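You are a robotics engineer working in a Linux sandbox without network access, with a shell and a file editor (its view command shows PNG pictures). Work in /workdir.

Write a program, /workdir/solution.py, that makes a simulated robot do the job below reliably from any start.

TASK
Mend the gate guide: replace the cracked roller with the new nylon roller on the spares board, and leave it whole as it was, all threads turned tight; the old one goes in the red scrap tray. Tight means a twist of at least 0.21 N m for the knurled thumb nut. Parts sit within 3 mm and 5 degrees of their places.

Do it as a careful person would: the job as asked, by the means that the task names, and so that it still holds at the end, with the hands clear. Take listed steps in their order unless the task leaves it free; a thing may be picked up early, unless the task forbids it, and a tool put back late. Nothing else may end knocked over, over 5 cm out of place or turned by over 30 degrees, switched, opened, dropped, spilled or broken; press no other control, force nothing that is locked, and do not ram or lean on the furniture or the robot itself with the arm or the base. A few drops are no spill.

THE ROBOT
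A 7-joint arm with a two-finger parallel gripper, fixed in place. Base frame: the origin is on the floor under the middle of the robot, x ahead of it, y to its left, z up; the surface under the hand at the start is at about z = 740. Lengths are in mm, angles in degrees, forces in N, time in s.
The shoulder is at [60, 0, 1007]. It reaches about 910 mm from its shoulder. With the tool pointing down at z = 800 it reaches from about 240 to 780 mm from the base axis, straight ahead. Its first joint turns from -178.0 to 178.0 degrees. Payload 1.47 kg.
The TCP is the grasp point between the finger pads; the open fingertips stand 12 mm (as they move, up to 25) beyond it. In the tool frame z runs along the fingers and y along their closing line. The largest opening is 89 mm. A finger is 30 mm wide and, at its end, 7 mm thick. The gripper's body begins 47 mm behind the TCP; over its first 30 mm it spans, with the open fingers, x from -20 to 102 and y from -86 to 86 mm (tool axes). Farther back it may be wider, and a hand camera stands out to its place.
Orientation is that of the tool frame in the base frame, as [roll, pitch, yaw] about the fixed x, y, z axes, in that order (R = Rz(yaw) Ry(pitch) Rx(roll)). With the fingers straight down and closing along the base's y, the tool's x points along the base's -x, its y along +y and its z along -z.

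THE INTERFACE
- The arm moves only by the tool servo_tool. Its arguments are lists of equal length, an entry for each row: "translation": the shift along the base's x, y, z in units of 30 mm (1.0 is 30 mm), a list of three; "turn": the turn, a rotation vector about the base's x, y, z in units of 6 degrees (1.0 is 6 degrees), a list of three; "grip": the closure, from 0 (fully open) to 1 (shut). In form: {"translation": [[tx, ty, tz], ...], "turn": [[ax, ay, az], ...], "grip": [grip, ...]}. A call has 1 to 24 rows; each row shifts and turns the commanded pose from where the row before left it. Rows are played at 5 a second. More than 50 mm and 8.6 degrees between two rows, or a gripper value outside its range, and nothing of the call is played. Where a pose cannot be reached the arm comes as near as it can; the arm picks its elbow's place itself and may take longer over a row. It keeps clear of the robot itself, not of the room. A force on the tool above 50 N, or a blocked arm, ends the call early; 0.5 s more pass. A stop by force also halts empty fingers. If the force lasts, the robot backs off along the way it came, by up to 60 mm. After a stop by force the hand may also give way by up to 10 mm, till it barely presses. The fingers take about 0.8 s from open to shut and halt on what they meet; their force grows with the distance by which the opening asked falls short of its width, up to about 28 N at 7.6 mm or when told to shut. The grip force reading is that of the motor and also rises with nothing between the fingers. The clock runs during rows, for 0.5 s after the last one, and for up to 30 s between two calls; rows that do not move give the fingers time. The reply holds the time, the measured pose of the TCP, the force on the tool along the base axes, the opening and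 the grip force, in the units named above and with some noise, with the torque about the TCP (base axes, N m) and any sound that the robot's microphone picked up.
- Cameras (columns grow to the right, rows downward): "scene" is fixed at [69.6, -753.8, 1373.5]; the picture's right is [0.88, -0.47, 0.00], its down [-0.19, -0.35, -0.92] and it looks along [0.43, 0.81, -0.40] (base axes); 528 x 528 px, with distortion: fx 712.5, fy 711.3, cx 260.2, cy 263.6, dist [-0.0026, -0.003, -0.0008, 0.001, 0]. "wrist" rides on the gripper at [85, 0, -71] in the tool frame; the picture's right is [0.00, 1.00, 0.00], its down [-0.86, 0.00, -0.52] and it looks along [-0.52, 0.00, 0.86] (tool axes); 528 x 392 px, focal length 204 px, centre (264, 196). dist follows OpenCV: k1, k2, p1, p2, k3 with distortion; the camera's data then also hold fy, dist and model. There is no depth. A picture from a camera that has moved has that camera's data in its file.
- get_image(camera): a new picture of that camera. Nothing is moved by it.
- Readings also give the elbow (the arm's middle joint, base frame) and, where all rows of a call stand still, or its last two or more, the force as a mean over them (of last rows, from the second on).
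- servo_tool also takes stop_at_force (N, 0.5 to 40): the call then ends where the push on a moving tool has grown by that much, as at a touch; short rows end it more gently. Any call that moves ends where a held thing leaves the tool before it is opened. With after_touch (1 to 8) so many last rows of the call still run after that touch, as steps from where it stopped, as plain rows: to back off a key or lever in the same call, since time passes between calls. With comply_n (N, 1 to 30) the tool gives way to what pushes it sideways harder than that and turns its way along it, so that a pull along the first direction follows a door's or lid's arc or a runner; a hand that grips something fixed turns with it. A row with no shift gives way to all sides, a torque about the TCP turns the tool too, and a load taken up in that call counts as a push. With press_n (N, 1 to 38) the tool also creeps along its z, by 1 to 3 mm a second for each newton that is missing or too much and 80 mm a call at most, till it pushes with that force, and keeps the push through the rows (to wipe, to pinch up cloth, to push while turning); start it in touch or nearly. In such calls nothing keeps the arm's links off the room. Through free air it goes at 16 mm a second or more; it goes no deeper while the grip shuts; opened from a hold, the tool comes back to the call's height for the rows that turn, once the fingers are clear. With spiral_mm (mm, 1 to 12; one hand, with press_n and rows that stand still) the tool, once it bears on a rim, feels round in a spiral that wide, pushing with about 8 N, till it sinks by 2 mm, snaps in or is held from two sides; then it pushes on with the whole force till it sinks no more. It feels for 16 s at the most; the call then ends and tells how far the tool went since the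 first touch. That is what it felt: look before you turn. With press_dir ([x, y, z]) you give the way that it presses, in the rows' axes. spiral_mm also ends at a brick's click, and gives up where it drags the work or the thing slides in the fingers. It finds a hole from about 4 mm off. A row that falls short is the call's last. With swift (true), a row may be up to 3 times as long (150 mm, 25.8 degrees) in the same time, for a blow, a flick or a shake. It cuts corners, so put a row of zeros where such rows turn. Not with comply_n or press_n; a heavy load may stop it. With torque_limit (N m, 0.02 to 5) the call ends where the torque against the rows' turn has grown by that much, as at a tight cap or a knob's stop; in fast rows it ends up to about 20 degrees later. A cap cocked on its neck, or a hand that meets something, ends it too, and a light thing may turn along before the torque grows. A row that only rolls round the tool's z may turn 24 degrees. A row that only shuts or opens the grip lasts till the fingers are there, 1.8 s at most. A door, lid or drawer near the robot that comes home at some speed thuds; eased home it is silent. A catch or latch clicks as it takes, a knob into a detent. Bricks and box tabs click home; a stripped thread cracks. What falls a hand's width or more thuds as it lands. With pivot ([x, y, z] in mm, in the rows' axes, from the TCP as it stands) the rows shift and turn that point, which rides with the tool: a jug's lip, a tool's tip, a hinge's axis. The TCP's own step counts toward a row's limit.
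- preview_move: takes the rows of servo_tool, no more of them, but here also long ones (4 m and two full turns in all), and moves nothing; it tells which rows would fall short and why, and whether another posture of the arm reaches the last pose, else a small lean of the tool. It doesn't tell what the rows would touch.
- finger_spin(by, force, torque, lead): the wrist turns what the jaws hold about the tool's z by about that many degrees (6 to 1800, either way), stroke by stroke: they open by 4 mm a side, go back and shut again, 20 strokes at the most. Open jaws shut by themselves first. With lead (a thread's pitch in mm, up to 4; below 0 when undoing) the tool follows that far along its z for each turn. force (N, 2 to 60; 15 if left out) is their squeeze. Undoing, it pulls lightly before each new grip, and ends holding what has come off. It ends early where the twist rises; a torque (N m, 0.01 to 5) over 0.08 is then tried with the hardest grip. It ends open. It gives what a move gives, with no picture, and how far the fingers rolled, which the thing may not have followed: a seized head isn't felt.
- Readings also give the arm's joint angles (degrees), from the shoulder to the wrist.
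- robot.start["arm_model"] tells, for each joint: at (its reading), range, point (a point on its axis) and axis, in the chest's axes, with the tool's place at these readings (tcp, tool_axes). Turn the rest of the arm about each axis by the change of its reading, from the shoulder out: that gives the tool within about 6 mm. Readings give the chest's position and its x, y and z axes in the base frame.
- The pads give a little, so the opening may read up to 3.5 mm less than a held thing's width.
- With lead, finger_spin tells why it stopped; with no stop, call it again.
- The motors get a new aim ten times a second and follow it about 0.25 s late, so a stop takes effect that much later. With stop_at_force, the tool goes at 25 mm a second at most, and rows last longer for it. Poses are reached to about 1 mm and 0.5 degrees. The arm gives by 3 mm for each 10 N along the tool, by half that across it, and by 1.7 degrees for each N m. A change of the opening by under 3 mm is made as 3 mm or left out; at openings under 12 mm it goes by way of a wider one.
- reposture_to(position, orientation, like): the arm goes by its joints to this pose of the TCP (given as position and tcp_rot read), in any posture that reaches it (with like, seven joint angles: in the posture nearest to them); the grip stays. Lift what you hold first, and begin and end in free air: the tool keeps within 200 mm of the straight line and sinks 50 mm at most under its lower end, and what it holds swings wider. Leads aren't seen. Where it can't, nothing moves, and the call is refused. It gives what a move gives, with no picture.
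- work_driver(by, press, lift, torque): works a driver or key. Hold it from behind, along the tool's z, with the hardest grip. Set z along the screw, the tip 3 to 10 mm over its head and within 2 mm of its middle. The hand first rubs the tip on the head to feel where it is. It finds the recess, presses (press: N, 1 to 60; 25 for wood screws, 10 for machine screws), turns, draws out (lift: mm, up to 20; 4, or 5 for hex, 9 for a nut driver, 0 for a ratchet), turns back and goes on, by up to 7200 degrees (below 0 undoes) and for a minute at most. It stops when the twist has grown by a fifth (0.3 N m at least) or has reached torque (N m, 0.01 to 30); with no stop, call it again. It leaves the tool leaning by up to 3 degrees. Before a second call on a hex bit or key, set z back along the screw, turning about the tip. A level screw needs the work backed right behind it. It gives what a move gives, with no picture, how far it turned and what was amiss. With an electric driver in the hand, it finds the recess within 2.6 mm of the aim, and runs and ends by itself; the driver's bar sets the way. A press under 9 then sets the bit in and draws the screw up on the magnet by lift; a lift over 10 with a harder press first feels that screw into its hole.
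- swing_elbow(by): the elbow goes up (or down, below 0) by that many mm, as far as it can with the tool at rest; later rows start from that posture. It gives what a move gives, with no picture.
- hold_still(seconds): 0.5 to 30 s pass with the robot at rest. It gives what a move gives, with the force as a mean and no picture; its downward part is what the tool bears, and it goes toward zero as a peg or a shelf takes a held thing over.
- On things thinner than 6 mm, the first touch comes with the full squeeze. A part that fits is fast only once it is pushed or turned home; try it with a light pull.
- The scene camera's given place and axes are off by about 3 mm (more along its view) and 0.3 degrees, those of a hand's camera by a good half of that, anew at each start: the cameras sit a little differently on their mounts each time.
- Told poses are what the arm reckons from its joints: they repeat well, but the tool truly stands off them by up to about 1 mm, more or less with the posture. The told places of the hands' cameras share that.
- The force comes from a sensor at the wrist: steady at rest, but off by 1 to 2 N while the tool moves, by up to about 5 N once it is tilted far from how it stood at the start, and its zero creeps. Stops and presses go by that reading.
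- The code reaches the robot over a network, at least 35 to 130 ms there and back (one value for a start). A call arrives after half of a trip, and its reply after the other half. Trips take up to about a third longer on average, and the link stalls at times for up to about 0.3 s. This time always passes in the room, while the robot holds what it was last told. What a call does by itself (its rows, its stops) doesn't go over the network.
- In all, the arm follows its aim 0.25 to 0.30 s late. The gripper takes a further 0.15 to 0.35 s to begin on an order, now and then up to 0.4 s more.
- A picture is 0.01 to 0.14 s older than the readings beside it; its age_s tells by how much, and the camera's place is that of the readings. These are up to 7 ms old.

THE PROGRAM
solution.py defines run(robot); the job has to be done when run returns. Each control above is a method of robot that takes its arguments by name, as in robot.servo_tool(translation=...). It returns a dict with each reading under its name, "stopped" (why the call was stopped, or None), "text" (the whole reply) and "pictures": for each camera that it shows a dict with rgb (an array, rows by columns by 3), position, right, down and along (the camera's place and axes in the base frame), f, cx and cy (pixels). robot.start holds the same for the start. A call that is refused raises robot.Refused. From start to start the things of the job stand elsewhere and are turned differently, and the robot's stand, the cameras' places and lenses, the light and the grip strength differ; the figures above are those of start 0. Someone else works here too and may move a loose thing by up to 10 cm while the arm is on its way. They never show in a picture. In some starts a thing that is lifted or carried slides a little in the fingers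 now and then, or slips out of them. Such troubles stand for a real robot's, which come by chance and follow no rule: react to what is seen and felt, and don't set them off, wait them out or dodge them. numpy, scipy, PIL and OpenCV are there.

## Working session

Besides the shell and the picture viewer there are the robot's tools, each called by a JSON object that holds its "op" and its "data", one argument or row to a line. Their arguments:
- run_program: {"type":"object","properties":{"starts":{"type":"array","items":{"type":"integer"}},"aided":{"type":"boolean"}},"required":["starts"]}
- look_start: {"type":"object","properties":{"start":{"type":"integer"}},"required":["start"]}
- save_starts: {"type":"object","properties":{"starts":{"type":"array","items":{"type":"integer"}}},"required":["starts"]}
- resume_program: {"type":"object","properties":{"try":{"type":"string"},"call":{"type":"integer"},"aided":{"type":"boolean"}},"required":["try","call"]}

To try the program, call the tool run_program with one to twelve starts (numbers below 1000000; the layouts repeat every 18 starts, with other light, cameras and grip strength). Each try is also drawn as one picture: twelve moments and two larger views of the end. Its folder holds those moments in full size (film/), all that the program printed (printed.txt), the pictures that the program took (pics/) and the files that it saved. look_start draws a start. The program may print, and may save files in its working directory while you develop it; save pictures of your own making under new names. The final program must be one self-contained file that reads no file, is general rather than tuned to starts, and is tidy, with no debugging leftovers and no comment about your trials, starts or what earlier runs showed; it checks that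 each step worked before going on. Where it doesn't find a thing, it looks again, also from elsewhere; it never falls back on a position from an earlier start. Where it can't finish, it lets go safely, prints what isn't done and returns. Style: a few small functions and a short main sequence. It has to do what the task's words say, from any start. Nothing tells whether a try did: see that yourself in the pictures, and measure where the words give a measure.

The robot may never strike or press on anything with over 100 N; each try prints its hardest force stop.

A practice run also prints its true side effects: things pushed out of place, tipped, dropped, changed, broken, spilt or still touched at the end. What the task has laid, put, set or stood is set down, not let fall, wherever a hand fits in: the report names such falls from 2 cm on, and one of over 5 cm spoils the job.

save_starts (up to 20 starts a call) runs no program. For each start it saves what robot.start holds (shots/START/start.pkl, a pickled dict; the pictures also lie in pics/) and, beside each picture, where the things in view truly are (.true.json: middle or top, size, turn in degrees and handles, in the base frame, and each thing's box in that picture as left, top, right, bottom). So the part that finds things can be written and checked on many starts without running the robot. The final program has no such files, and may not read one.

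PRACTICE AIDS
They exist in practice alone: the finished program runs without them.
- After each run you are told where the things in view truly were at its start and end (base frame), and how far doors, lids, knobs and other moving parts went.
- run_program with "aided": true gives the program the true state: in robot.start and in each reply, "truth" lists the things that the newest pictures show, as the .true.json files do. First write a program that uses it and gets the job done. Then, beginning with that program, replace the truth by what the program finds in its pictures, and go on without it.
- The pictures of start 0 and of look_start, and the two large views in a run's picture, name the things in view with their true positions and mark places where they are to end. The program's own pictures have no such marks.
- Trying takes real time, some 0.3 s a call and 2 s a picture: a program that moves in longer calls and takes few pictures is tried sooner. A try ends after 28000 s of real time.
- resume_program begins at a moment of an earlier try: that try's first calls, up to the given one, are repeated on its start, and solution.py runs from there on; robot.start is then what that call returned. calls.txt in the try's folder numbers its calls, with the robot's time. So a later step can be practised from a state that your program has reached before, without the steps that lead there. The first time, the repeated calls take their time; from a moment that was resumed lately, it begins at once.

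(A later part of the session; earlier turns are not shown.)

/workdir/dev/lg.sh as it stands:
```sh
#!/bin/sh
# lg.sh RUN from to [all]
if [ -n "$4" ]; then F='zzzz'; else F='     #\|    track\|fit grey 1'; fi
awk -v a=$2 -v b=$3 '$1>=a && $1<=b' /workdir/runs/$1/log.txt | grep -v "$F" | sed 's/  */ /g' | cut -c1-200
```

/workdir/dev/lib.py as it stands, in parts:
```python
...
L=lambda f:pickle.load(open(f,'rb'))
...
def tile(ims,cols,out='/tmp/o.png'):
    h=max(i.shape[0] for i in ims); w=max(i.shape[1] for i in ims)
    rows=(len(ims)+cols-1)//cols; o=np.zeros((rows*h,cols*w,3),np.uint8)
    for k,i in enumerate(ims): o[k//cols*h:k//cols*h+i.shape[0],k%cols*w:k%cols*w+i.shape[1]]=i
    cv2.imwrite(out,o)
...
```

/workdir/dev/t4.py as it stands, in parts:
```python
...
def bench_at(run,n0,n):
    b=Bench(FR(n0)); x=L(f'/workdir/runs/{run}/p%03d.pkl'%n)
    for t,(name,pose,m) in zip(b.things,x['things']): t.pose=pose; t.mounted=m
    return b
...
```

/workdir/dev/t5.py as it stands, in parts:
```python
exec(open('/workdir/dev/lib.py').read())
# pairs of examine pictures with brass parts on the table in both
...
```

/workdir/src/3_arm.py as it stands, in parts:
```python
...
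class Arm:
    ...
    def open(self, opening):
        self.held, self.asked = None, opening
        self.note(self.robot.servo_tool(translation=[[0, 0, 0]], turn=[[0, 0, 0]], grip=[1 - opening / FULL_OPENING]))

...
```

```bash
cd /workdir && dev/lg.sh 013_start9 705 790 all | head -70
```

```text
 705.0 #144 servo_ 20 [488.5, 177.9, 794.5] [-179.9, -0.3, 85.8] F [-0.6, -0.9, -0.6] Mz 0.0 w 29.6 j [22, -10, -56] 
 708.1 #145 servo_ 11 2.5 [487.8, 176.9, 767.3] [179.9, 0.2, 85.3] F [-0.7, -1.0, 0.2] Mz 0.0 w 29.6 j [20, -13, -53] stopped in row 11: the force on the tool changed by as much as was asked; the comm
 709.5 #146 servo_ 1 [487.8, 176.9, 767.3] [179.9, 0.2, 85.3] F [-0.6, -1.1, 0.1] Mz 0.0 w 46.2 j [20, -13, -53] 
 709.5 < set_down [488.39 176.99 772.3 85.44 0. ] = None cpu 0.4
 709.5 < lay_aside thumb nut[487.79 176.83 751. 85.3 0.2 ] = None TRUTH [488.0, 175.0, 748.0] -79.0 0 cpu 4.3
 709.5 > lay_aside bridge[585.3 320.4 823. 85.44 0. ]
 710.8 #147 servo_ 2 [487.7, 176.5, 788.8] [179.8, 0.2, 85.4] F [-0.5, -1.3, -0.3] Mz -0.01 w 46.2 j [21, -11, -55] 
 713.6 #148 servo_ 11 [585.6, 320.0, 895.3] [179.9, 0.1, 85.3] F [-0.6, -1.2, -0.1] Mz 0.0 w 88.7 j [22, -14, -46] 
 714.7 pic 22 close_look call 150
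 714.7 fit grey 1 from [585.3 320.4 746. 85.44 0. ] by [0.12 0.02 0. 0.13 0. ] q 0.79 
 714.7 track [585.15 320.51 746. 85.44 0. ] like 0.96
 714.7 track [585.15 320.51 746. 85.44 0. ] like 0.96
 716.6 #151 servo_ 2 [584.9, 320.9, 859.8] [-179.9, -0.3, 85.3] F [-0.4, -1.2, -0.2] Mz 0.0 w 49.6 j [22, -14, -45] 
 717.6 #152 servo_ 2 [584.9, 319.9, 860.0] [179.9, 0.2, 85.9] F [-0.5, -0.9, -0.4] Mz 0.0 w 49.6 j [22, -15, -46] 
 718.7 #153 servo_ 2 [584.9, 320.6, 860.2] [179.9, 0.2, 85.3] F [-0.5, -1.1, -0.1] Mz 0.0 w 49.6 j [22, -15, -45] 
 720.1 #154 servo_ 4 5 [585.8, 320.7, 844.5] [-179.9, -0.3, 85.3] F [-0.4, -1.2, -0.1] Mz 0.0 w 49.6 j [22, -15, -45] 
 721.2 #155 servo_ 2 [585.0, 320.1, 845.5] [-179.9, -0.3, 85.3] F [-0.6, -1.2, -0.5] Mz 0.0 w 49.6 j [22, -15, -45] 
 723.2 #156 servo_ 1 [585.4, 321.2, 845.1] [-179.9, 0.0, 85.3] F [-0.5, -0.8, -0.1] Mz -0.02 w 32.0 j [22, -15, -45] 
 724.8 #157 servo_ 5 9 [585.1, 320.8, 866.1] [180.0, 0.0, 85.3] F [-0.4, -1.1, -3.0] Mz 0.0 w 32.0 j [22, -14, -45] 
 724.8 < free_spot = [424.91 337.47 766.1 42.76 -0. ] cpu 0.6
 724.8 > set_down [424.91 337.47 766.1 42.76 -0. ]
 727.0 #159 servo_ 2 9 [585.1, 320.5, 874.0] [180.0, 0.0, 85.3] F [-0.7, -1.3, -0.5] Mz -0.01 w 0.0 j [22, -14, -46] stopped in row 2: the held thing left the tool; the commanded pose is now the measu
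 727.0 PRINT take off the bridge: the fingers don't hold it
 728.3 #160 servo_ 1 [585.0, 320.4, 873.8] [180.0, 0.0, 85.3] F [-0.7, -1.2, -0.5] Mz 0.0 w 13.9 j [22, -14, -46] 
 728.3 > lay_aside bridge[585.04 319.8 851.9 85.3 -0. ]
 728.3 > find bridge[585.04 319.8 851.9 85.3 -0. ]
 729.3 #161 servo_ 1 [584.3, 320.2, 891.6] [-179.9, 0.0, 85.3] F [-0.5, -1.0, -0.3] Mz -0.01 w 13.9 j [22, -14, -46] 
 731.8 #162 servo_ 9 [585.8, 249.5, 896.1] [179.9, -15.1, 31.5] F [-0.5, -1.0, -0.3] Mz 0.02 w 88.7 j [14, -4, -4] 
 732.9 pic 23 examine call 164
 735.5 #165 servo_ 8 [522.1, 351.8, 873.6] [179.9, -15.0, 31.1] F [-0.3, -1.1, -0.6] Mz 0.02 w 88.7 j [15, -12, 15] 
 736.7 pic 24 examine call 167
 736.7 < patches bridge[585.04 319.8 851.9 85.3 -0. ] = () TRUTH [585.0, 320.0, 823.0] -95.0 0 cpu 0.2
 738.0 #168 servo_ 1 [521.7, 351.4, 878.0] [179.9, -15.0, 31.1] F [-0.4, -1.1, -0.3] Mz 0.02 w 88.7 j [15, -12, 15] 
 740.1 #169 servo_ 7 [551.4, 300.0, 1070.1] [-180.0, -29.8, 31.3] F [-0.5, -1.3, -0.3] Mz 0.06 w 88.7 j [15, 1, -1] 
 741.2 pic 25 overview call 171
 741.2 < patches bridge[585.04 319.8 851.9 85.3 -0. ] = ([993.15 -43.49 749. 36. 0. ] [961.15 16.51 749. 150. 0. ] [161.15 632.51 749. 126. 0. ] [1053.15 -11.49 749. 24. 0. ]) TRUTH [585.0, 320.0, 823
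 747.6 #172 servo_ 24 [215.2, 588.1, 862.8] [-179.7, -15.1, 80.8] F [-0.2, -1.0, -0.4] Mz 0.0 w 88.7 j [30, -19, 6] 
 748.7 pic 26 examine call 174
 751.4 #175 servo_ 8 [95.9, 604.7, 864.0] [179.9, -15.4, 81.3] F [-0.1, -1.4, -0.2] Mz 0.01 w 88.7 j [29, -24, 22] 
 752.5 pic 27 examine call 177
 752.5 < patches bridge[585.04 319.8 851.9 85.3 -0. ] = ([121.15 472.51 744. 90. 0. ] [ 1.15 568.51 744. 0. 0. ] [101.15 656.51 824. 84. 0. ] [ 85.15 588.51 789. 0. 0. ]) TRUTH [585.0, 320.0, 823.0] -
 759.1 #178 servo_ 24 [398.9, 252.3, 962.2] [179.9, -28.6, 35.1] F [-0.6, -1.2, -0.1] Mz 0.03 w 88.7 j [6, 4, -1] 
 760.4 #179 servo_ 3 [424.3, 222.4, 971.2] [-179.8, -29.9, 31.2] F [-0.7, -1.1, -0.2] Mz 0.03 w 88.7 j [3, 3, -2] 
 761.5 pic 28 overview call 181
 761.5 < patches bridge[585.04 319.8 851.9 85.3 -0. ] = ([185.11 454.37 749. 168. 0. ] [593.11 70.37 749. 90. 0. ] [161.11 534.37 749. 30. 0. ]) TRUTH [585.0, 320.0, 823.0] -95.0 0 cpu 0.2
 765.8 #182 servo_ 15 [233.5, 403.2, 862.8] [179.8, -14.8, 74.5] F [-0.2, -1.4, -0.1] Mz 0.01 w 88.7 j [14, 7, -14] 
 767.0 pic 29 examine call 184
 769.6 #185 servo_ 8 [117.3, 434.6, 863.3] [179.8, -14.8, 74.9] F [0.0, -1.3, -0.1] Mz 0.01 w 88.7 j [26, 0, 9] 
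 770.7 pic 30 examine call 187
 770.7 < patches bridge[585.04 319.8 851.9 85.3 -0. ] = ([ 25.11 406.37 744. 0. 0. ] [105.11 426.37 770. 12. 0. ] [129.11 490.37 824. 78. 0. ] [137.11 326.37 744. 72. 0. ]) TRUTH [585.0, 320.0, 823.0]
 777.6 #188 servo_ 24 [463.7, 103.2, 863.4] [-179.7, -14.8, 22.6] F [-0.2, -1.2, -0.2] Mz 0.02 w 88.7 j [-10, 3, -12] 
 779.8 #189 servo_ 8 [563.9, 6.8, 863.5] [-179.8, -14.9, 7.4] F [-0.5, -1.1, -0.2] Mz 0.02 w 88.7 j [-16, 9, -14] 
 781.0 pic 31 examine call 191
 783.4 #192 servo_ 7 [548.9, 125.5, 863.9] [-179.8, -15.0, 7.4] F [-0.4, -0.9, -0.4] Mz 0.02 w 88.7 j [-12, -1, 8] 
 784.5 pic 32 examine call 194
 784.5 < patches bridge[585.04 319.8 851.9 85.3 -0. ] = () TRUTH [585.0, 320.0, 823.0] -95.0 0 cpu 0.3
```

```bash
cd /workdir && dev/lg.sh 013_start15 312 420 | head -60
```

```text
 315.5 PRINT DROP thumb nut at [ -1.67 51.34 869.5 ]
 316.9 PRINT take off the thumb nut: the fingers don't hold it
 318.1 > lay_aside thumb nut[607.74 287.24 848.1 145.6 -0.2 ]
 318.1 > find thumb nut[607.74 287.24 848.1 145.6 -0.2 ]
 324.4 pic 18 examine call 81
 328.0 pic 19 examine call 84
 328.0 < patches thumb nut[607.74 287.24 848.1 145.6 -0.2 ] = () TRUTH [652.0, 238.0, 835.0] -97.0 0 cpu 0.0
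 332.4 pic 20 overview call 87
 332.4 < patches thumb nut[607.74 287.24 848.1 145.6 -0.2 ] = ([914.91 314.05 756. 0. 0. ] [906.91 246.05 756. 0. 0. ] [914.91 406.05 756. 0. 0. ] [1098.91 198.05 756. 0. 0. ]) TRUTH [652.0, 238.0, 83
 336.8 pic 21 examine call 90
 340.3 pic 22 examine call 93
 340.3 < patches thumb nut[607.74 287.24 848.1 145.6 -0.2 ] = ([870.91 382.05 845. 0. 0. ] [858.91 310.05 845. 0. 0. ] [858.91 258.05 831. 0. 0. ] [842.91 394.05 817. 0. 0. ]) TRUTH [652.0, 238.0, 835
 345.8 pic 23 examine call 96
 349.4 pic 24 examine call 99
 349.4 < patches thumb nut[607.74 287.24 848.1 145.6 -0.2 ] = ([866.91 318.05 831. 0. 0. ]) TRUTH [652.0, 238.0, 835.0] -97.0 0 cpu 0.0
 356.5 pic 25 overview call 102
 356.5 < patches thumb nut[607.74 287.24 848.1 145.6 -0.2 ] = ([887.21 82.14 756. 0. 0. ]) TRUTH [652.0, 238.0, 835.0] -97.0 0 cpu 0.0
 363.3 pic 26 examine call 105
 367.1 pic 27 examine call 108
 367.1 < patches thumb nut[607.74 287.24 848.1 145.6 -0.2 ] = () TRUTH [652.0, 238.0, 835.0] -97.0 0 cpu 0.0
 375.8 pic 28 overview call 112
 375.8 < patches thumb nut[607.74 287.24 848.1 145.6 -0.2 ] = () TRUTH [652.0, 238.0, 835.0] -97.0 0 cpu 0.0
 384.6 pic 29 overview call 116
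 384.6 < patches thumb nut[607.74 287.24 848.1 145.6 -0.2 ] = ([911.74 338.13 756. 0. 0. ] [855.74 122.13 756. 0. 0. ] [859.74 194.13 756. 0. 0. ]) TRUTH [652.0, 238.0, 835.0] -97.0 0 cpu 0.0
 390.1 pic 30 examine call 119
 393.8 pic 31 examine call 122
 393.8 < patches thumb nut[607.74 287.24 848.1 145.6 -0.2 ] = ([871.74 382.13 845. 0. 0. ] [859.74 314.13 845. 0. 0. ] [895.74 474.13 763. 0. 0. ] [855.74 258.13 831. 0. 0. ]) TRUTH [652.0, 238.0, 835
 400.7 pic 32 examine call 125
 404.1 pic 33 examine call 128
 404.1 < patches thumb nut[607.74 287.24 848.1 145.6 -0.2 ] = () TRUTH [652.0, 238.0, 835.0] -97.0 0 cpu 0.0
 404.1 hyp [857.5 110.93 817.42 0.4 90. ] q 0.41
 404.1 hyp [857.62 108.94 818.34 0.4 90. ] q 0.41
 407.3 pic 34 examine call 131
 410.8 pic 35 examine call 134
 410.8 < patches thumb nut[607.74 287.24 848.1 145.6 -0.2 ] = () TRUTH [652.0, 238.0, 835.0] -97.0 0 cpu 0.0
 417.3 pic 36 overview call 137
 417.3 < patches thumb nut[607.74 287.24 848.1 145.6 -0.2 ] = ([926.09 193.97 756. 0. 0. ] [942.09 261.97 756. 0. 0. ] [954.09 329.97 756. 0. 0. ] [866.09 121.97 756. 0. 0. ]) TRUTH [652.0, 238.0, 835
```

```bash
cd /workdir && cat > /tmp/v.py <<'EOF'
exec(open('/workdir/dev/lib.py').read())
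run=sys.argv[1]; ims=[]
for n in sys.argv[3:]:
    x=L(f'/workdir/runs/{run}/p%03d.pkl'%int(n)); im=x['rgb'][:,:,::-1].copy(); cv2.putText(im,n,(5,20),0,0.7,(0,0,255),2); ims.append(im)
tile(ims,int(sys.argv[2]))
EOF
cp /tmp/v.py dev/v.py; python3 dev/v.py 013_start15 3 20 25 28 29 36 18; dev/lg.sh 013_start15 420 520 | grep -A1 overview | cut -c1-200
```

```text
 433.9 pic 39 overview call 147
 433.9 < patches thumb nut[607.74 287.24 848.1 145.6 -0.2 ] = ([1088.68 283.34 756. 0. 0. ] [884.68 471.34 756. 0. 0. ] [1104.68 311.34 756. 0. 0. ] [888.68 367.34 756. 0. 0. ]) TRUTH [652.0, 238.0, 8
--
 462.7 pic 44 overview call 163
 462.7 < patches thumb nut[607.74 287.24 848.1 145.6 -0.2 ] = () TRUTH [652.0, 238.0, 835.0] -97.0 0 cpu 0.0
 476.1 pic 45 overview call 167
 476.1 < patches thumb nut[607.74 287.24 848.1 145.6 -0.2 ] = () TRUTH [652.0, 238.0, 835.0] -97.0 0 cpu 0.0
--
 491.9 pic 48 overview call 177
 491.9 < patches thumb nut[607.74 287.24 848.1 145.6 -0.2 ] = ([906.91 246.05 756. 0. 0. ] [914.91 314.05 756. 0. 0. ] [914.91 402.05 756. 0. 0. ] [1102.91 182.05 756. 0. 0. ]) TRUTH [652.0, 238.0, 83
--
 515.9 pic 53 overview call 192
 515.9 < patches thumb nut[607.74 287.24 848.1 145.6 -0.2 ] = ([887.21 82.14 756. 0. 0. ]) TRUTH [652.0, 238.0, 835.0] -97.0 0 cpu 0.0
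```

View /tmp/o.png

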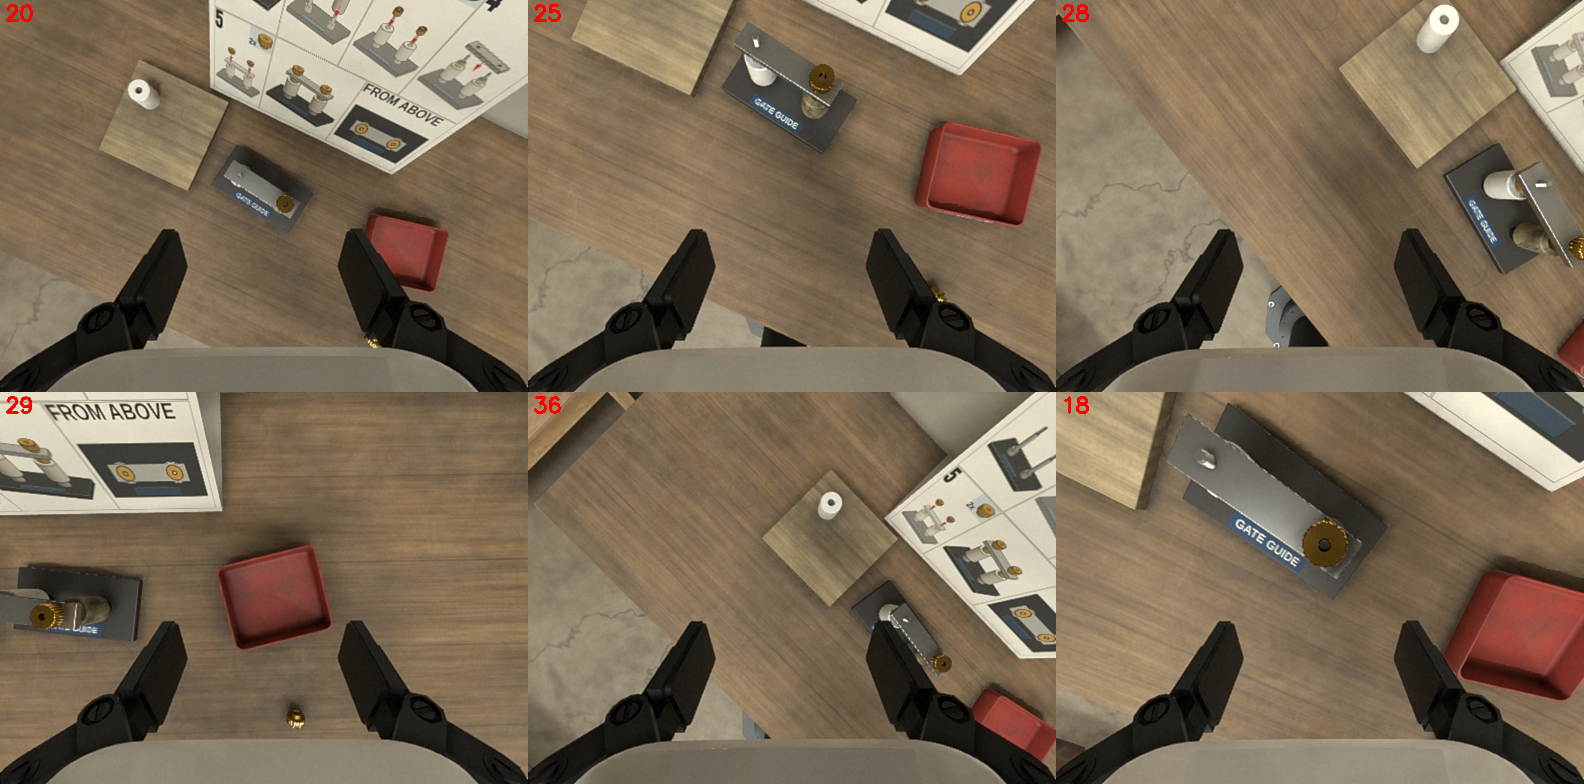

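```bash
cd /workdir && dev/lg.sh 013_start2 1000 1092 | cut -c1-220 | head -70; dev/lg.sh 013_start3 715 800 | cut -c1-220 | head -50
```

```text
1000.4 pic 56 close_look call 390
1000.4 > pick_up bridge[345.96 393.31 744. 54.08 0. ]
1004.6 pic 57 pick_up call 393
1009.8 < pick_up bridge[346.4 393.07 744. 54.08 0. ] = None TRUTH [347.0, 393.0, 744.0] -126.0 0 cpu 0.4
1009.8 > slide_on bridge[346.4 393.07 744. 54.08 0. ]
1014.9 PRINT put on the bridge: the fingers don't hold it
1016.2 > put_on bridge[505.83 409.3 850.9 93.8 -0.2 ]
1016.2 > find bridge[505.83 409.3 850.9 93.8 -0.2 ]
1020.8 pic 58 examine call 404
1024.4 pic 59 examine call 407
1024.4 < patches bridge[505.83 409.3 850.9 93.8 -0.2 ] = ([397.83 401.3 744. 114. 0. ] [345.83 445.3 744. 18. 0. ] [413.83 469.3 789. 90. 0. ] [409.83 317.3 744. 90. 0. ]) TRUTH [395.0, 401.0, 744.0] 
1024.4 hyp [394.68 400.63 744. 111.17 0. ] q 0.98
1024.4 hyp [395.27 400.76 745.08 111.17 0. ] q 0.99
1024.4 hyp [395.29 400.76 745.1 111.17 0. ] q 0.99
1024.4 hyp [395.27 400.76 745.08 111.17 0. ] q 0.99
1028.1 pic 60 examine call 410
1031.9 pic 61 examine call 413
1031.9 < patches bridge[395.27 400.76 744. 111.17 0. ] = ([395.27 400.76 744. 114. 0. ] [419.27 336.76 744. 108. 0. ] [371.27 464.76 744. 108. 0. ]) TRUTH [395.0, 401.0, 744.0] -69.0 180 cpu 0.3
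1031.9 hyp [395.2 400.34 744. 111.31 0. ] q 0.97
1031.9 hyp [395.28 400.37 744.87 111.31 0. ] q 0.97
1031.9 hyp [395.29 400.36 744.88 111.32 0. ] q 0.97
1031.9 hyp [395.28 400.37 744.87 111.31 0. ] q 0.97
1031.9 hyp [395.2 400.34 744. 111.31 0. ] q 0.97
1031.9 hyp [395.28 400.37 744.87 111.31 0. ] q 0.97
1031.9 hyp [395.29 400.37 744.88 111.32 0. ] q 0.97
1031.9 hyp [395.28 400.37 744.87 111.31 0. ] q 0.97
1031.9 < find bridge[395.28 400.37 744. 111.31 0. ] = None TRUTH [395.0, 401.0, 744.0] -69.0 180 cpu 2.3
1031.9 < plan_grasp bridge[395.28 400.37 744. 111.31 0. ] = ([395.28 400.37 766.05 111.31 0. ] 52 0.00) TRUTH [395.0, 401.0, 744.0] -69.0 180 cpu 0.0
1037.0 pic 62 close_look call 417
1037.0 > pick_up bridge[395.28 400.37 744. 111.31 0. ]
1040.9 pic 63 pick_up call 420
1044.5 < pick_up bridge[395.24 400.47 744. 111.31 0. ] = None TRUTH [395.0, 401.0, 744.0] -69.0 180 cpu 0.3
1044.5 > slide_on bridge[395.24 400.47 744. 111.31 0. ]
1055.2 < slide_on bridge[504.59 409.32 823.1 93.8 -0.2 ] = None TRUTH [505.0, 410.0, 823.0] -86.0 180 cpu 0.2
1056.5 > rise_of bridge[504.59 409.32 823.1 93.8 -0.2 ]
1060.1 pic 64 close_look call 433
1060.1 < rise_of bridge[505.18 408.9 823.27 93.55 0. ] = 0.27 TRUTH [505.0, 410.0, 823.0] -86.0 180 cpu 0.4
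1060.1 < put_on bridge[505.18 408.9 823.27 93.55 0. ] = None TRUTH [505.0, 410.0, 823.0] -86.0 180 cpu 3.7
1060.1 > put_on thumb nut[393.9 329.1 751. 93.5 0. ]
1060.1 > find thumb nut[393.9 329.1 751. 93.5 0. ]
1064.7 pic 65 examine call 436
1068.4 pic 66 examine call 439
1068.4 < patches thumb nut[393.9 329.1 751. 93.5 0. ] = ([389.9 329.1 751. 0. 0. ]) TRUTH [389.0, 329.0, 748.0] -112.0 0 cpu 0.0
1068.4 hyp [389.34 328.27 751. 0. 0. ] q 0.80
1068.4 hyp [389.25 327.83 749.19 0. 0. ] q 0.81
1068.4 hyp [389.25 328.02 749.52 0. 0. ] q 0.82
1068.4 hyp [389.25 327.83 749.2 0. 0. ] q 0.81
1068.4 hyp [392.52 324.76 752.52 124.4 90. ] q 0.42
1068.4 hyp [391.25 325.36 749.3 125.86 90. ] q 0.40
1068.4 hyp [392.72 325.04 752.96 125.61 90. ] q 0.43
1068.4 hyp [393.11 325.52 753.07 133.04 90. ] q 0.42
1068.4 hyp [393.02 325.38 753.07 129.32 90. ] q 0.43
1068.4 hyp [389.34 328.25 751. 93.5 0. ] q 0.80
1068.4 hyp [389.24 327.85 749.23 93.5 0. ] q 0.81
1068.4 hyp [389.24 328.02 749.35 93.5 0. ] q 0.82
1068.4 hyp [389.25 327.85 749.27 93.5 0. ] q 0.81
1068.4 hyp [391.72 324.39 751.63 120.76 90. ] q 0.40
1068.4 hyp [392.99 325.28 755. 128.62 90. ] q 0.41
1068.4 hyp [392.71 324.96 752.59 125.89 90. ] q 0.43
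1068.4 hyp [392.72 325.17 752.7 125.89 90. ] q 0.42
1068.4 hyp [392.59 324.8 752.52 124.68 90. ] q 0.42
1068.4 < find thumb nut[389.25 327.85 751. 93.5 0. ] = None TRUTH [389.0, 329.0, 748.0] -112.0 0 cpu 1.8
1068.4 < plan_grasp thumb nut[389.25 327.85 751. 93.5 0. ] = ([389.25 327.85 768.67 93.55 0. ] 50 0.00) TRUTH [389.0, 329.0, 748.0] -112.0 0 cpu 0.0
1073.9 pic 67 close_look call 443
1073.9 > pick_up thumb nut[389.25 327.85 751. 93.5 0. ]
1078.1 pic 68 pick_up call 446
1078.1 fit brass 1 from [389.25 327.85 751. 93.5 0. ] by [-0.39 0.57 0. 0. 0. ] q 0.81 
1085.1 < pick_up thumb nut[389.25 327.85 751. 93.5 0. ] = None TRUTH [390.0, 329.0, 748.0] -113.0 0 cpu 0.3
1085.1 > slide_on thumb nut[389.25 327.85 751. 93.5 0. ]
1090.7 PRINT DROP thumb nut at [ 45.16 0.32 876.2 ]
 718.6 PRINT DROP bridge at [-20.28 161.1 787.9 ]
 720.0 PRINT take off the bridge: the fingers don't hold it
 721.2 > lay_aside bridge[387.21 290.08 765.6 11.5 -0.1 ]
 721.2 > find bridge[387.21 290.08 765.6 11.5 -0.1 ]
 725.1 pic 26 examine call 170
 728.4 pic 27 examine call 173
 728.4 < patches bridge[387.21 290.08 765.6 11.5 -0.1 ] = ([383.21 286.08 744. 12. 0. ] [227.21 374.08 744. 90. 0. ] [227.21 446.08 744. 90. 0. ] [451.21 302.08 744. 12. 0. ]) TRUTH [387.0, 291.0, 744
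 728.4 hyp [386.1 289.35 744. 11.44 0. ] q 0.94
 728.4 hyp [385.99 289.4 745.1 11.47 0. ] q 0.95
 728.4 hyp [386.03 289.39 745.05 11.45 0. ] q 0.95
 728.4 hyp [385.99 289.4 745.1 11.47 0. ] q 0.95
 728.4 hyp [385.99 289.4 745.1 11.47 0. ] q 0.95
 728.4 hyp [386.05 289.41 745.04 11.45 0. ] q 0.95
 728.4 hyp [385.99 289.4 745.1 11.47 0. ] q 0.95
 728.4 < find bridge[385.99 289.4 744. 11.47 0. ] = None TRUTH [387.0, 291.0, 744.0] -168.0 0 cpu 0.9
 728.4 < plan_grasp bridge[385.99 289.4 744. 11.47 0. ] = ([385.99 289.4 766.05 11.47 0. ] 52 0.00) TRUTH [387.0, 291.0, 744.0] -168.0 0 cpu 0.0
 728.4 > pick_up bridge[385.99 289.4 744. 11.47 0. ]
 732.0 pic 28 pick_up call 177
 736.4 < pick_up bridge[386.68 289.52 744. 11.47 0. ] = None TRUTH [387.0, 290.0, 744.0] -168.0 0 cpu 0.2
 736.4 < free_spot = [387.47 289.89 766.3 11.54 0.1 ] cpu 0.2
 736.4 > set_down [387.47 289.89 766.3 11.54 0.1 ]
 743.3 < set_down [387.47 289.89 766.3 11.54 0.1 ] = None cpu 0.0
 743.3 < lay_aside bridge[388.08 289.72 744. 11.5 0.1 ] = None TRUTH [387.0, 291.0, 744.0] -168.0 0 cpu 1.3
 743.3 > lay_aside spacer[531.64 215.25 812. 71.43 0. ]
 748.0 pic 29 close_look call 189
 759.7 < free_spot = [498.86 97.76 766. 12.56 -0.3 ] cpu 0.9
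 759.7 > set_down [498.86 97.76 766. 12.56 -0.3 ]
 768.4 < set_down [498.86 97.76 766. 12.56 -0.3 ] = None cpu 0.2
 768.4 < lay_aside spacer[498.57 98.26 746. 12.2 -0.1 ] = None TRUTH [500.0, 99.0, 746.0] -168.0 0 cpu 1.6
 769.6 > scrap cracked roller[531.92 215.15 786. 71.52 0. ]
 769.6 > find_tray 
 775.5 pic 30 overview call 207
 775.5 < patches tray[618.11 -39.97 757.5 206.82 0. ] = ([622.11 -27.97 757.5 120. 0. ]) TRUTH [623.0, -27.0, 757.0] -63.0 0 cpu 0.2
 775.5 fit red 1 from [622.11 -27.97 757.5 120. 0. ] by [-0.02 0.58 0. -2.79 0. ] q 0.87 
 775.5 fit red 1 from [622.11 -27.97 757.5 210. 0. ] by [-0.76 1.05 0. 9.23 0. ] q 0.18 
 775.5 < find_tray = None cpu 0.5
 781.0 pic 31 close_look call 210
 797.5 > set_down [621.94 -27.84 786.3 71.5 0.5 ]
```

```bash
cd /workdir && python3 dev/v.py 013_start2 3 54 57 60 63 56 64 && cp /tmp/o.png /tmp/o1.png; python3 dev/v.py 013_start9 2 23 24 22 25
```

```text
(no output)
```

View /tmp/o1.png

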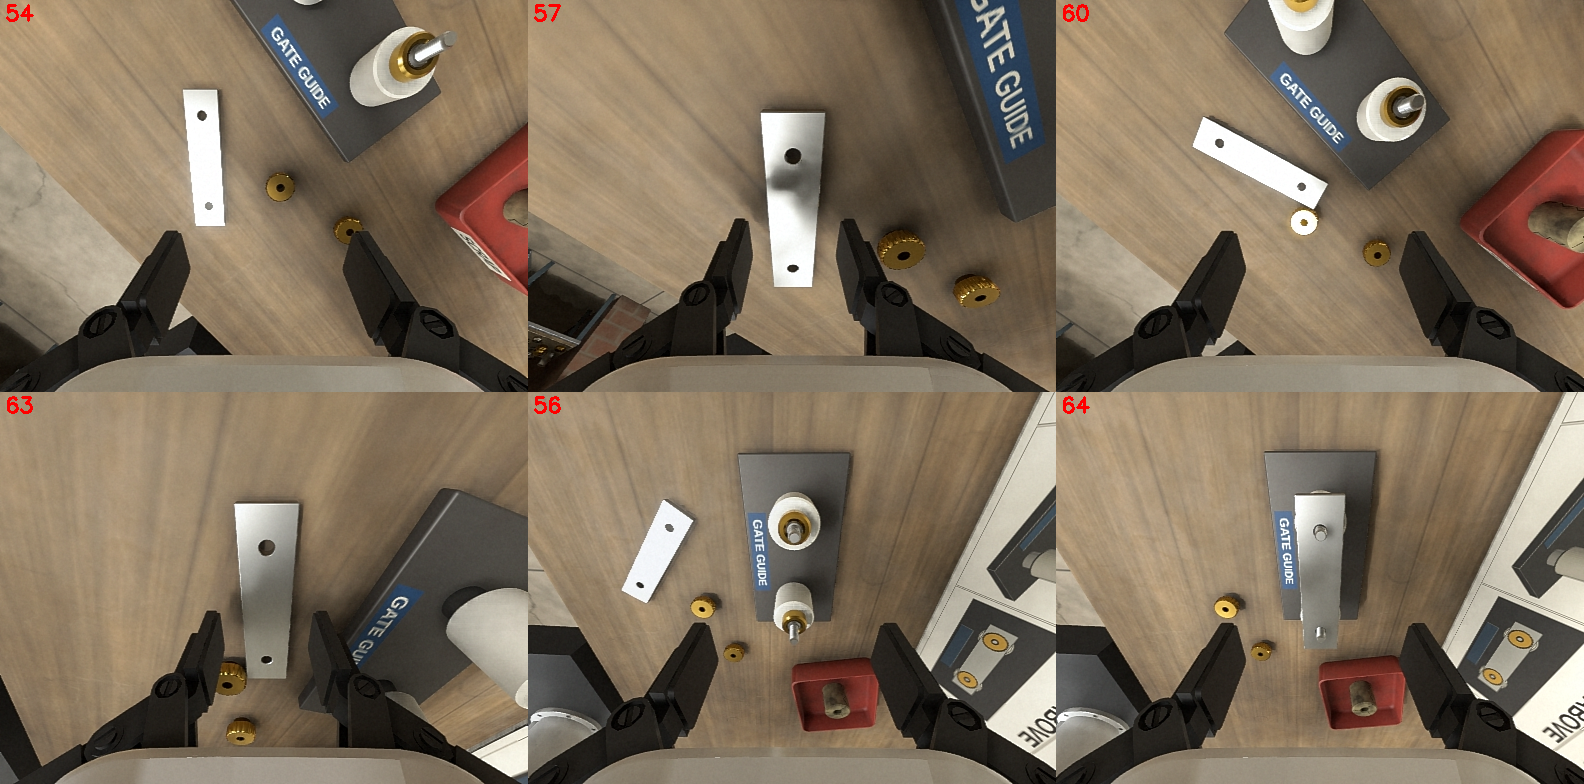

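View /tmp/o.png

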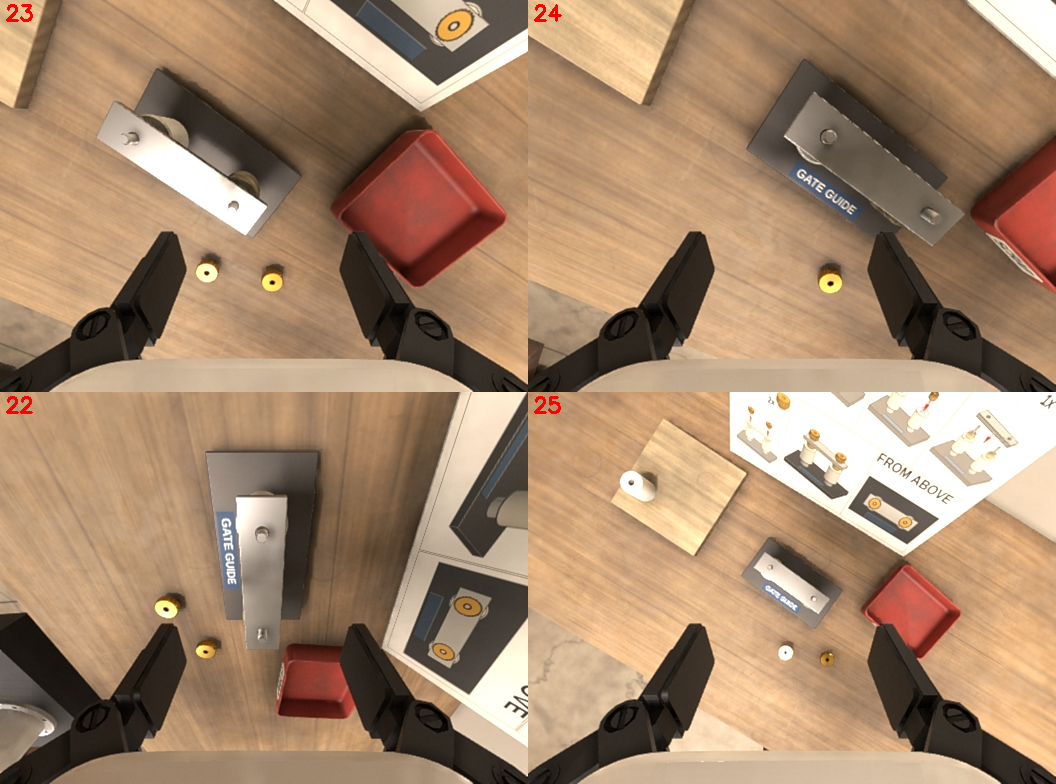

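```bash
cd /workdir && dev/lg.sh 013_start3 945 1400 | grep "hyp\|find \|PRINT\|examine" | cut -c1-200 | head -60
```

```text
 946.9 PRINT DROP bridge at [ -1.67 0.87 874.4 ]
 948.3 PRINT put on the bridge: the fingers don't hold it
 949.5 > find bridge[545. 257.68 852.3 71.5 -0.2 ]
 953.7 pic 49 examine call 324
 957.1 pic 50 examine call 327
 969.9 pic 52 examine call 334
 973.4 pic 53 examine call 337
 978.3 pic 54 examine call 340
 981.6 pic 55 examine call 343
 994.3 pic 57 examine call 349
 997.9 pic 58 examine call 352
1001.5 pic 59 examine call 355
1004.9 pic 60 examine call 358
1018.0 pic 62 examine call 364
1021.5 pic 63 examine call 367
1027.6 pic 64 examine call 370
1031.2 pic 65 examine call 373
1040.3 pic 66 examine call 377
1043.8 pic 67 examine call 380
1050.3 pic 68 examine call 383
1054.0 pic 69 examine call 386
1079.0 pic 72 examine call 397
1082.6 pic 73 examine call 400
1085.9 pic 74 examine call 403
1089.3 pic 75 examine call 406
1119.3 pic 78 examine call 417
1122.7 pic 79 examine call 420
1127.8 pic 80 examine call 423
1131.6 pic 81 examine call 426
1136.9 pic 82 examine call 429
1140.3 pic 83 examine call 432
1146.3 pic 84 examine call 435
1149.8 pic 85 examine call 438
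1170.8 pic 87 examine call 446
1174.2 pic 88 examine call 449
1174.2 hyp [ 955.6 -109.24 748.34 89.94 0. ] q 0.41
1174.2 hyp [ 954.61 -129.3 750.31 89.96 0. ] q 0.45
1174.2 hyp [ 954.78 -130. 749.89 89.94 0. ] q 0.44
1174.2 hyp [864.38 49.85 749. -1.47 0. ] q 0.56
1174.2 hyp [864.4 49.84 749.01 -1.47 0. ] q 0.56
1174.2 hyp [862.95 49.25 751.9 -1.47 0. ] q 0.57
1174.2 hyp [862.97 49.26 751.91 -1.47 0. ] q 0.57
1174.2 < find bridge[862.97 49.26 751.91 -1.47 0. ] = None TRUTH [547.0, 260.0, 823.0] -109.0 0 cpu 31.3
1174.2 PRINT put on the bridge: there is no room to take hold of it
1174.2 > find bridge[862.97 49.26 751.91 -1.47 0. ]
1178.3 pic 89 examine call 452
1182.1 pic 90 examine call 455
1182.1 hyp [ 963.61 -207.56 733.84 89.93 0. ] q 0.42
1182.1 hyp [ 963.21 -207.04 734.65 89.96 0. ] q 0.42
1182.1 hyp [873.15 -44.56 913.23 90.08 0. ] q 0.55
1182.1 hyp [863.68 49.08 751.91 -1.49 0. ] q 0.56
1182.1 hyp [863.69 49.08 751.92 -1.49 0. ] q 0.56
1182.1 hyp [863.57 49.04 752.15 -1.49 0. ] q 0.56
1182.1 hyp [863.58 49.03 752.15 -1.49 0. ] q 0.56
1182.1 < find bridge[863.69 49.08 751.92 -1.49 0. ] = None TRUTH [547.0, 260.0, 823.0] -109.0 0 cpu 1.3
1182.1 PRINT put on the bridge: there is no room to take hold of it
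1182.1 > find bridge[863.69 49.08 751.92 -1.49 0. ]
1186.6 pic 91 examine call 458
1190.2 pic 92 examine call 461
1190.2 hyp [ 967.48 -186.27 726.06 89.97 0. ] q 0.42
```

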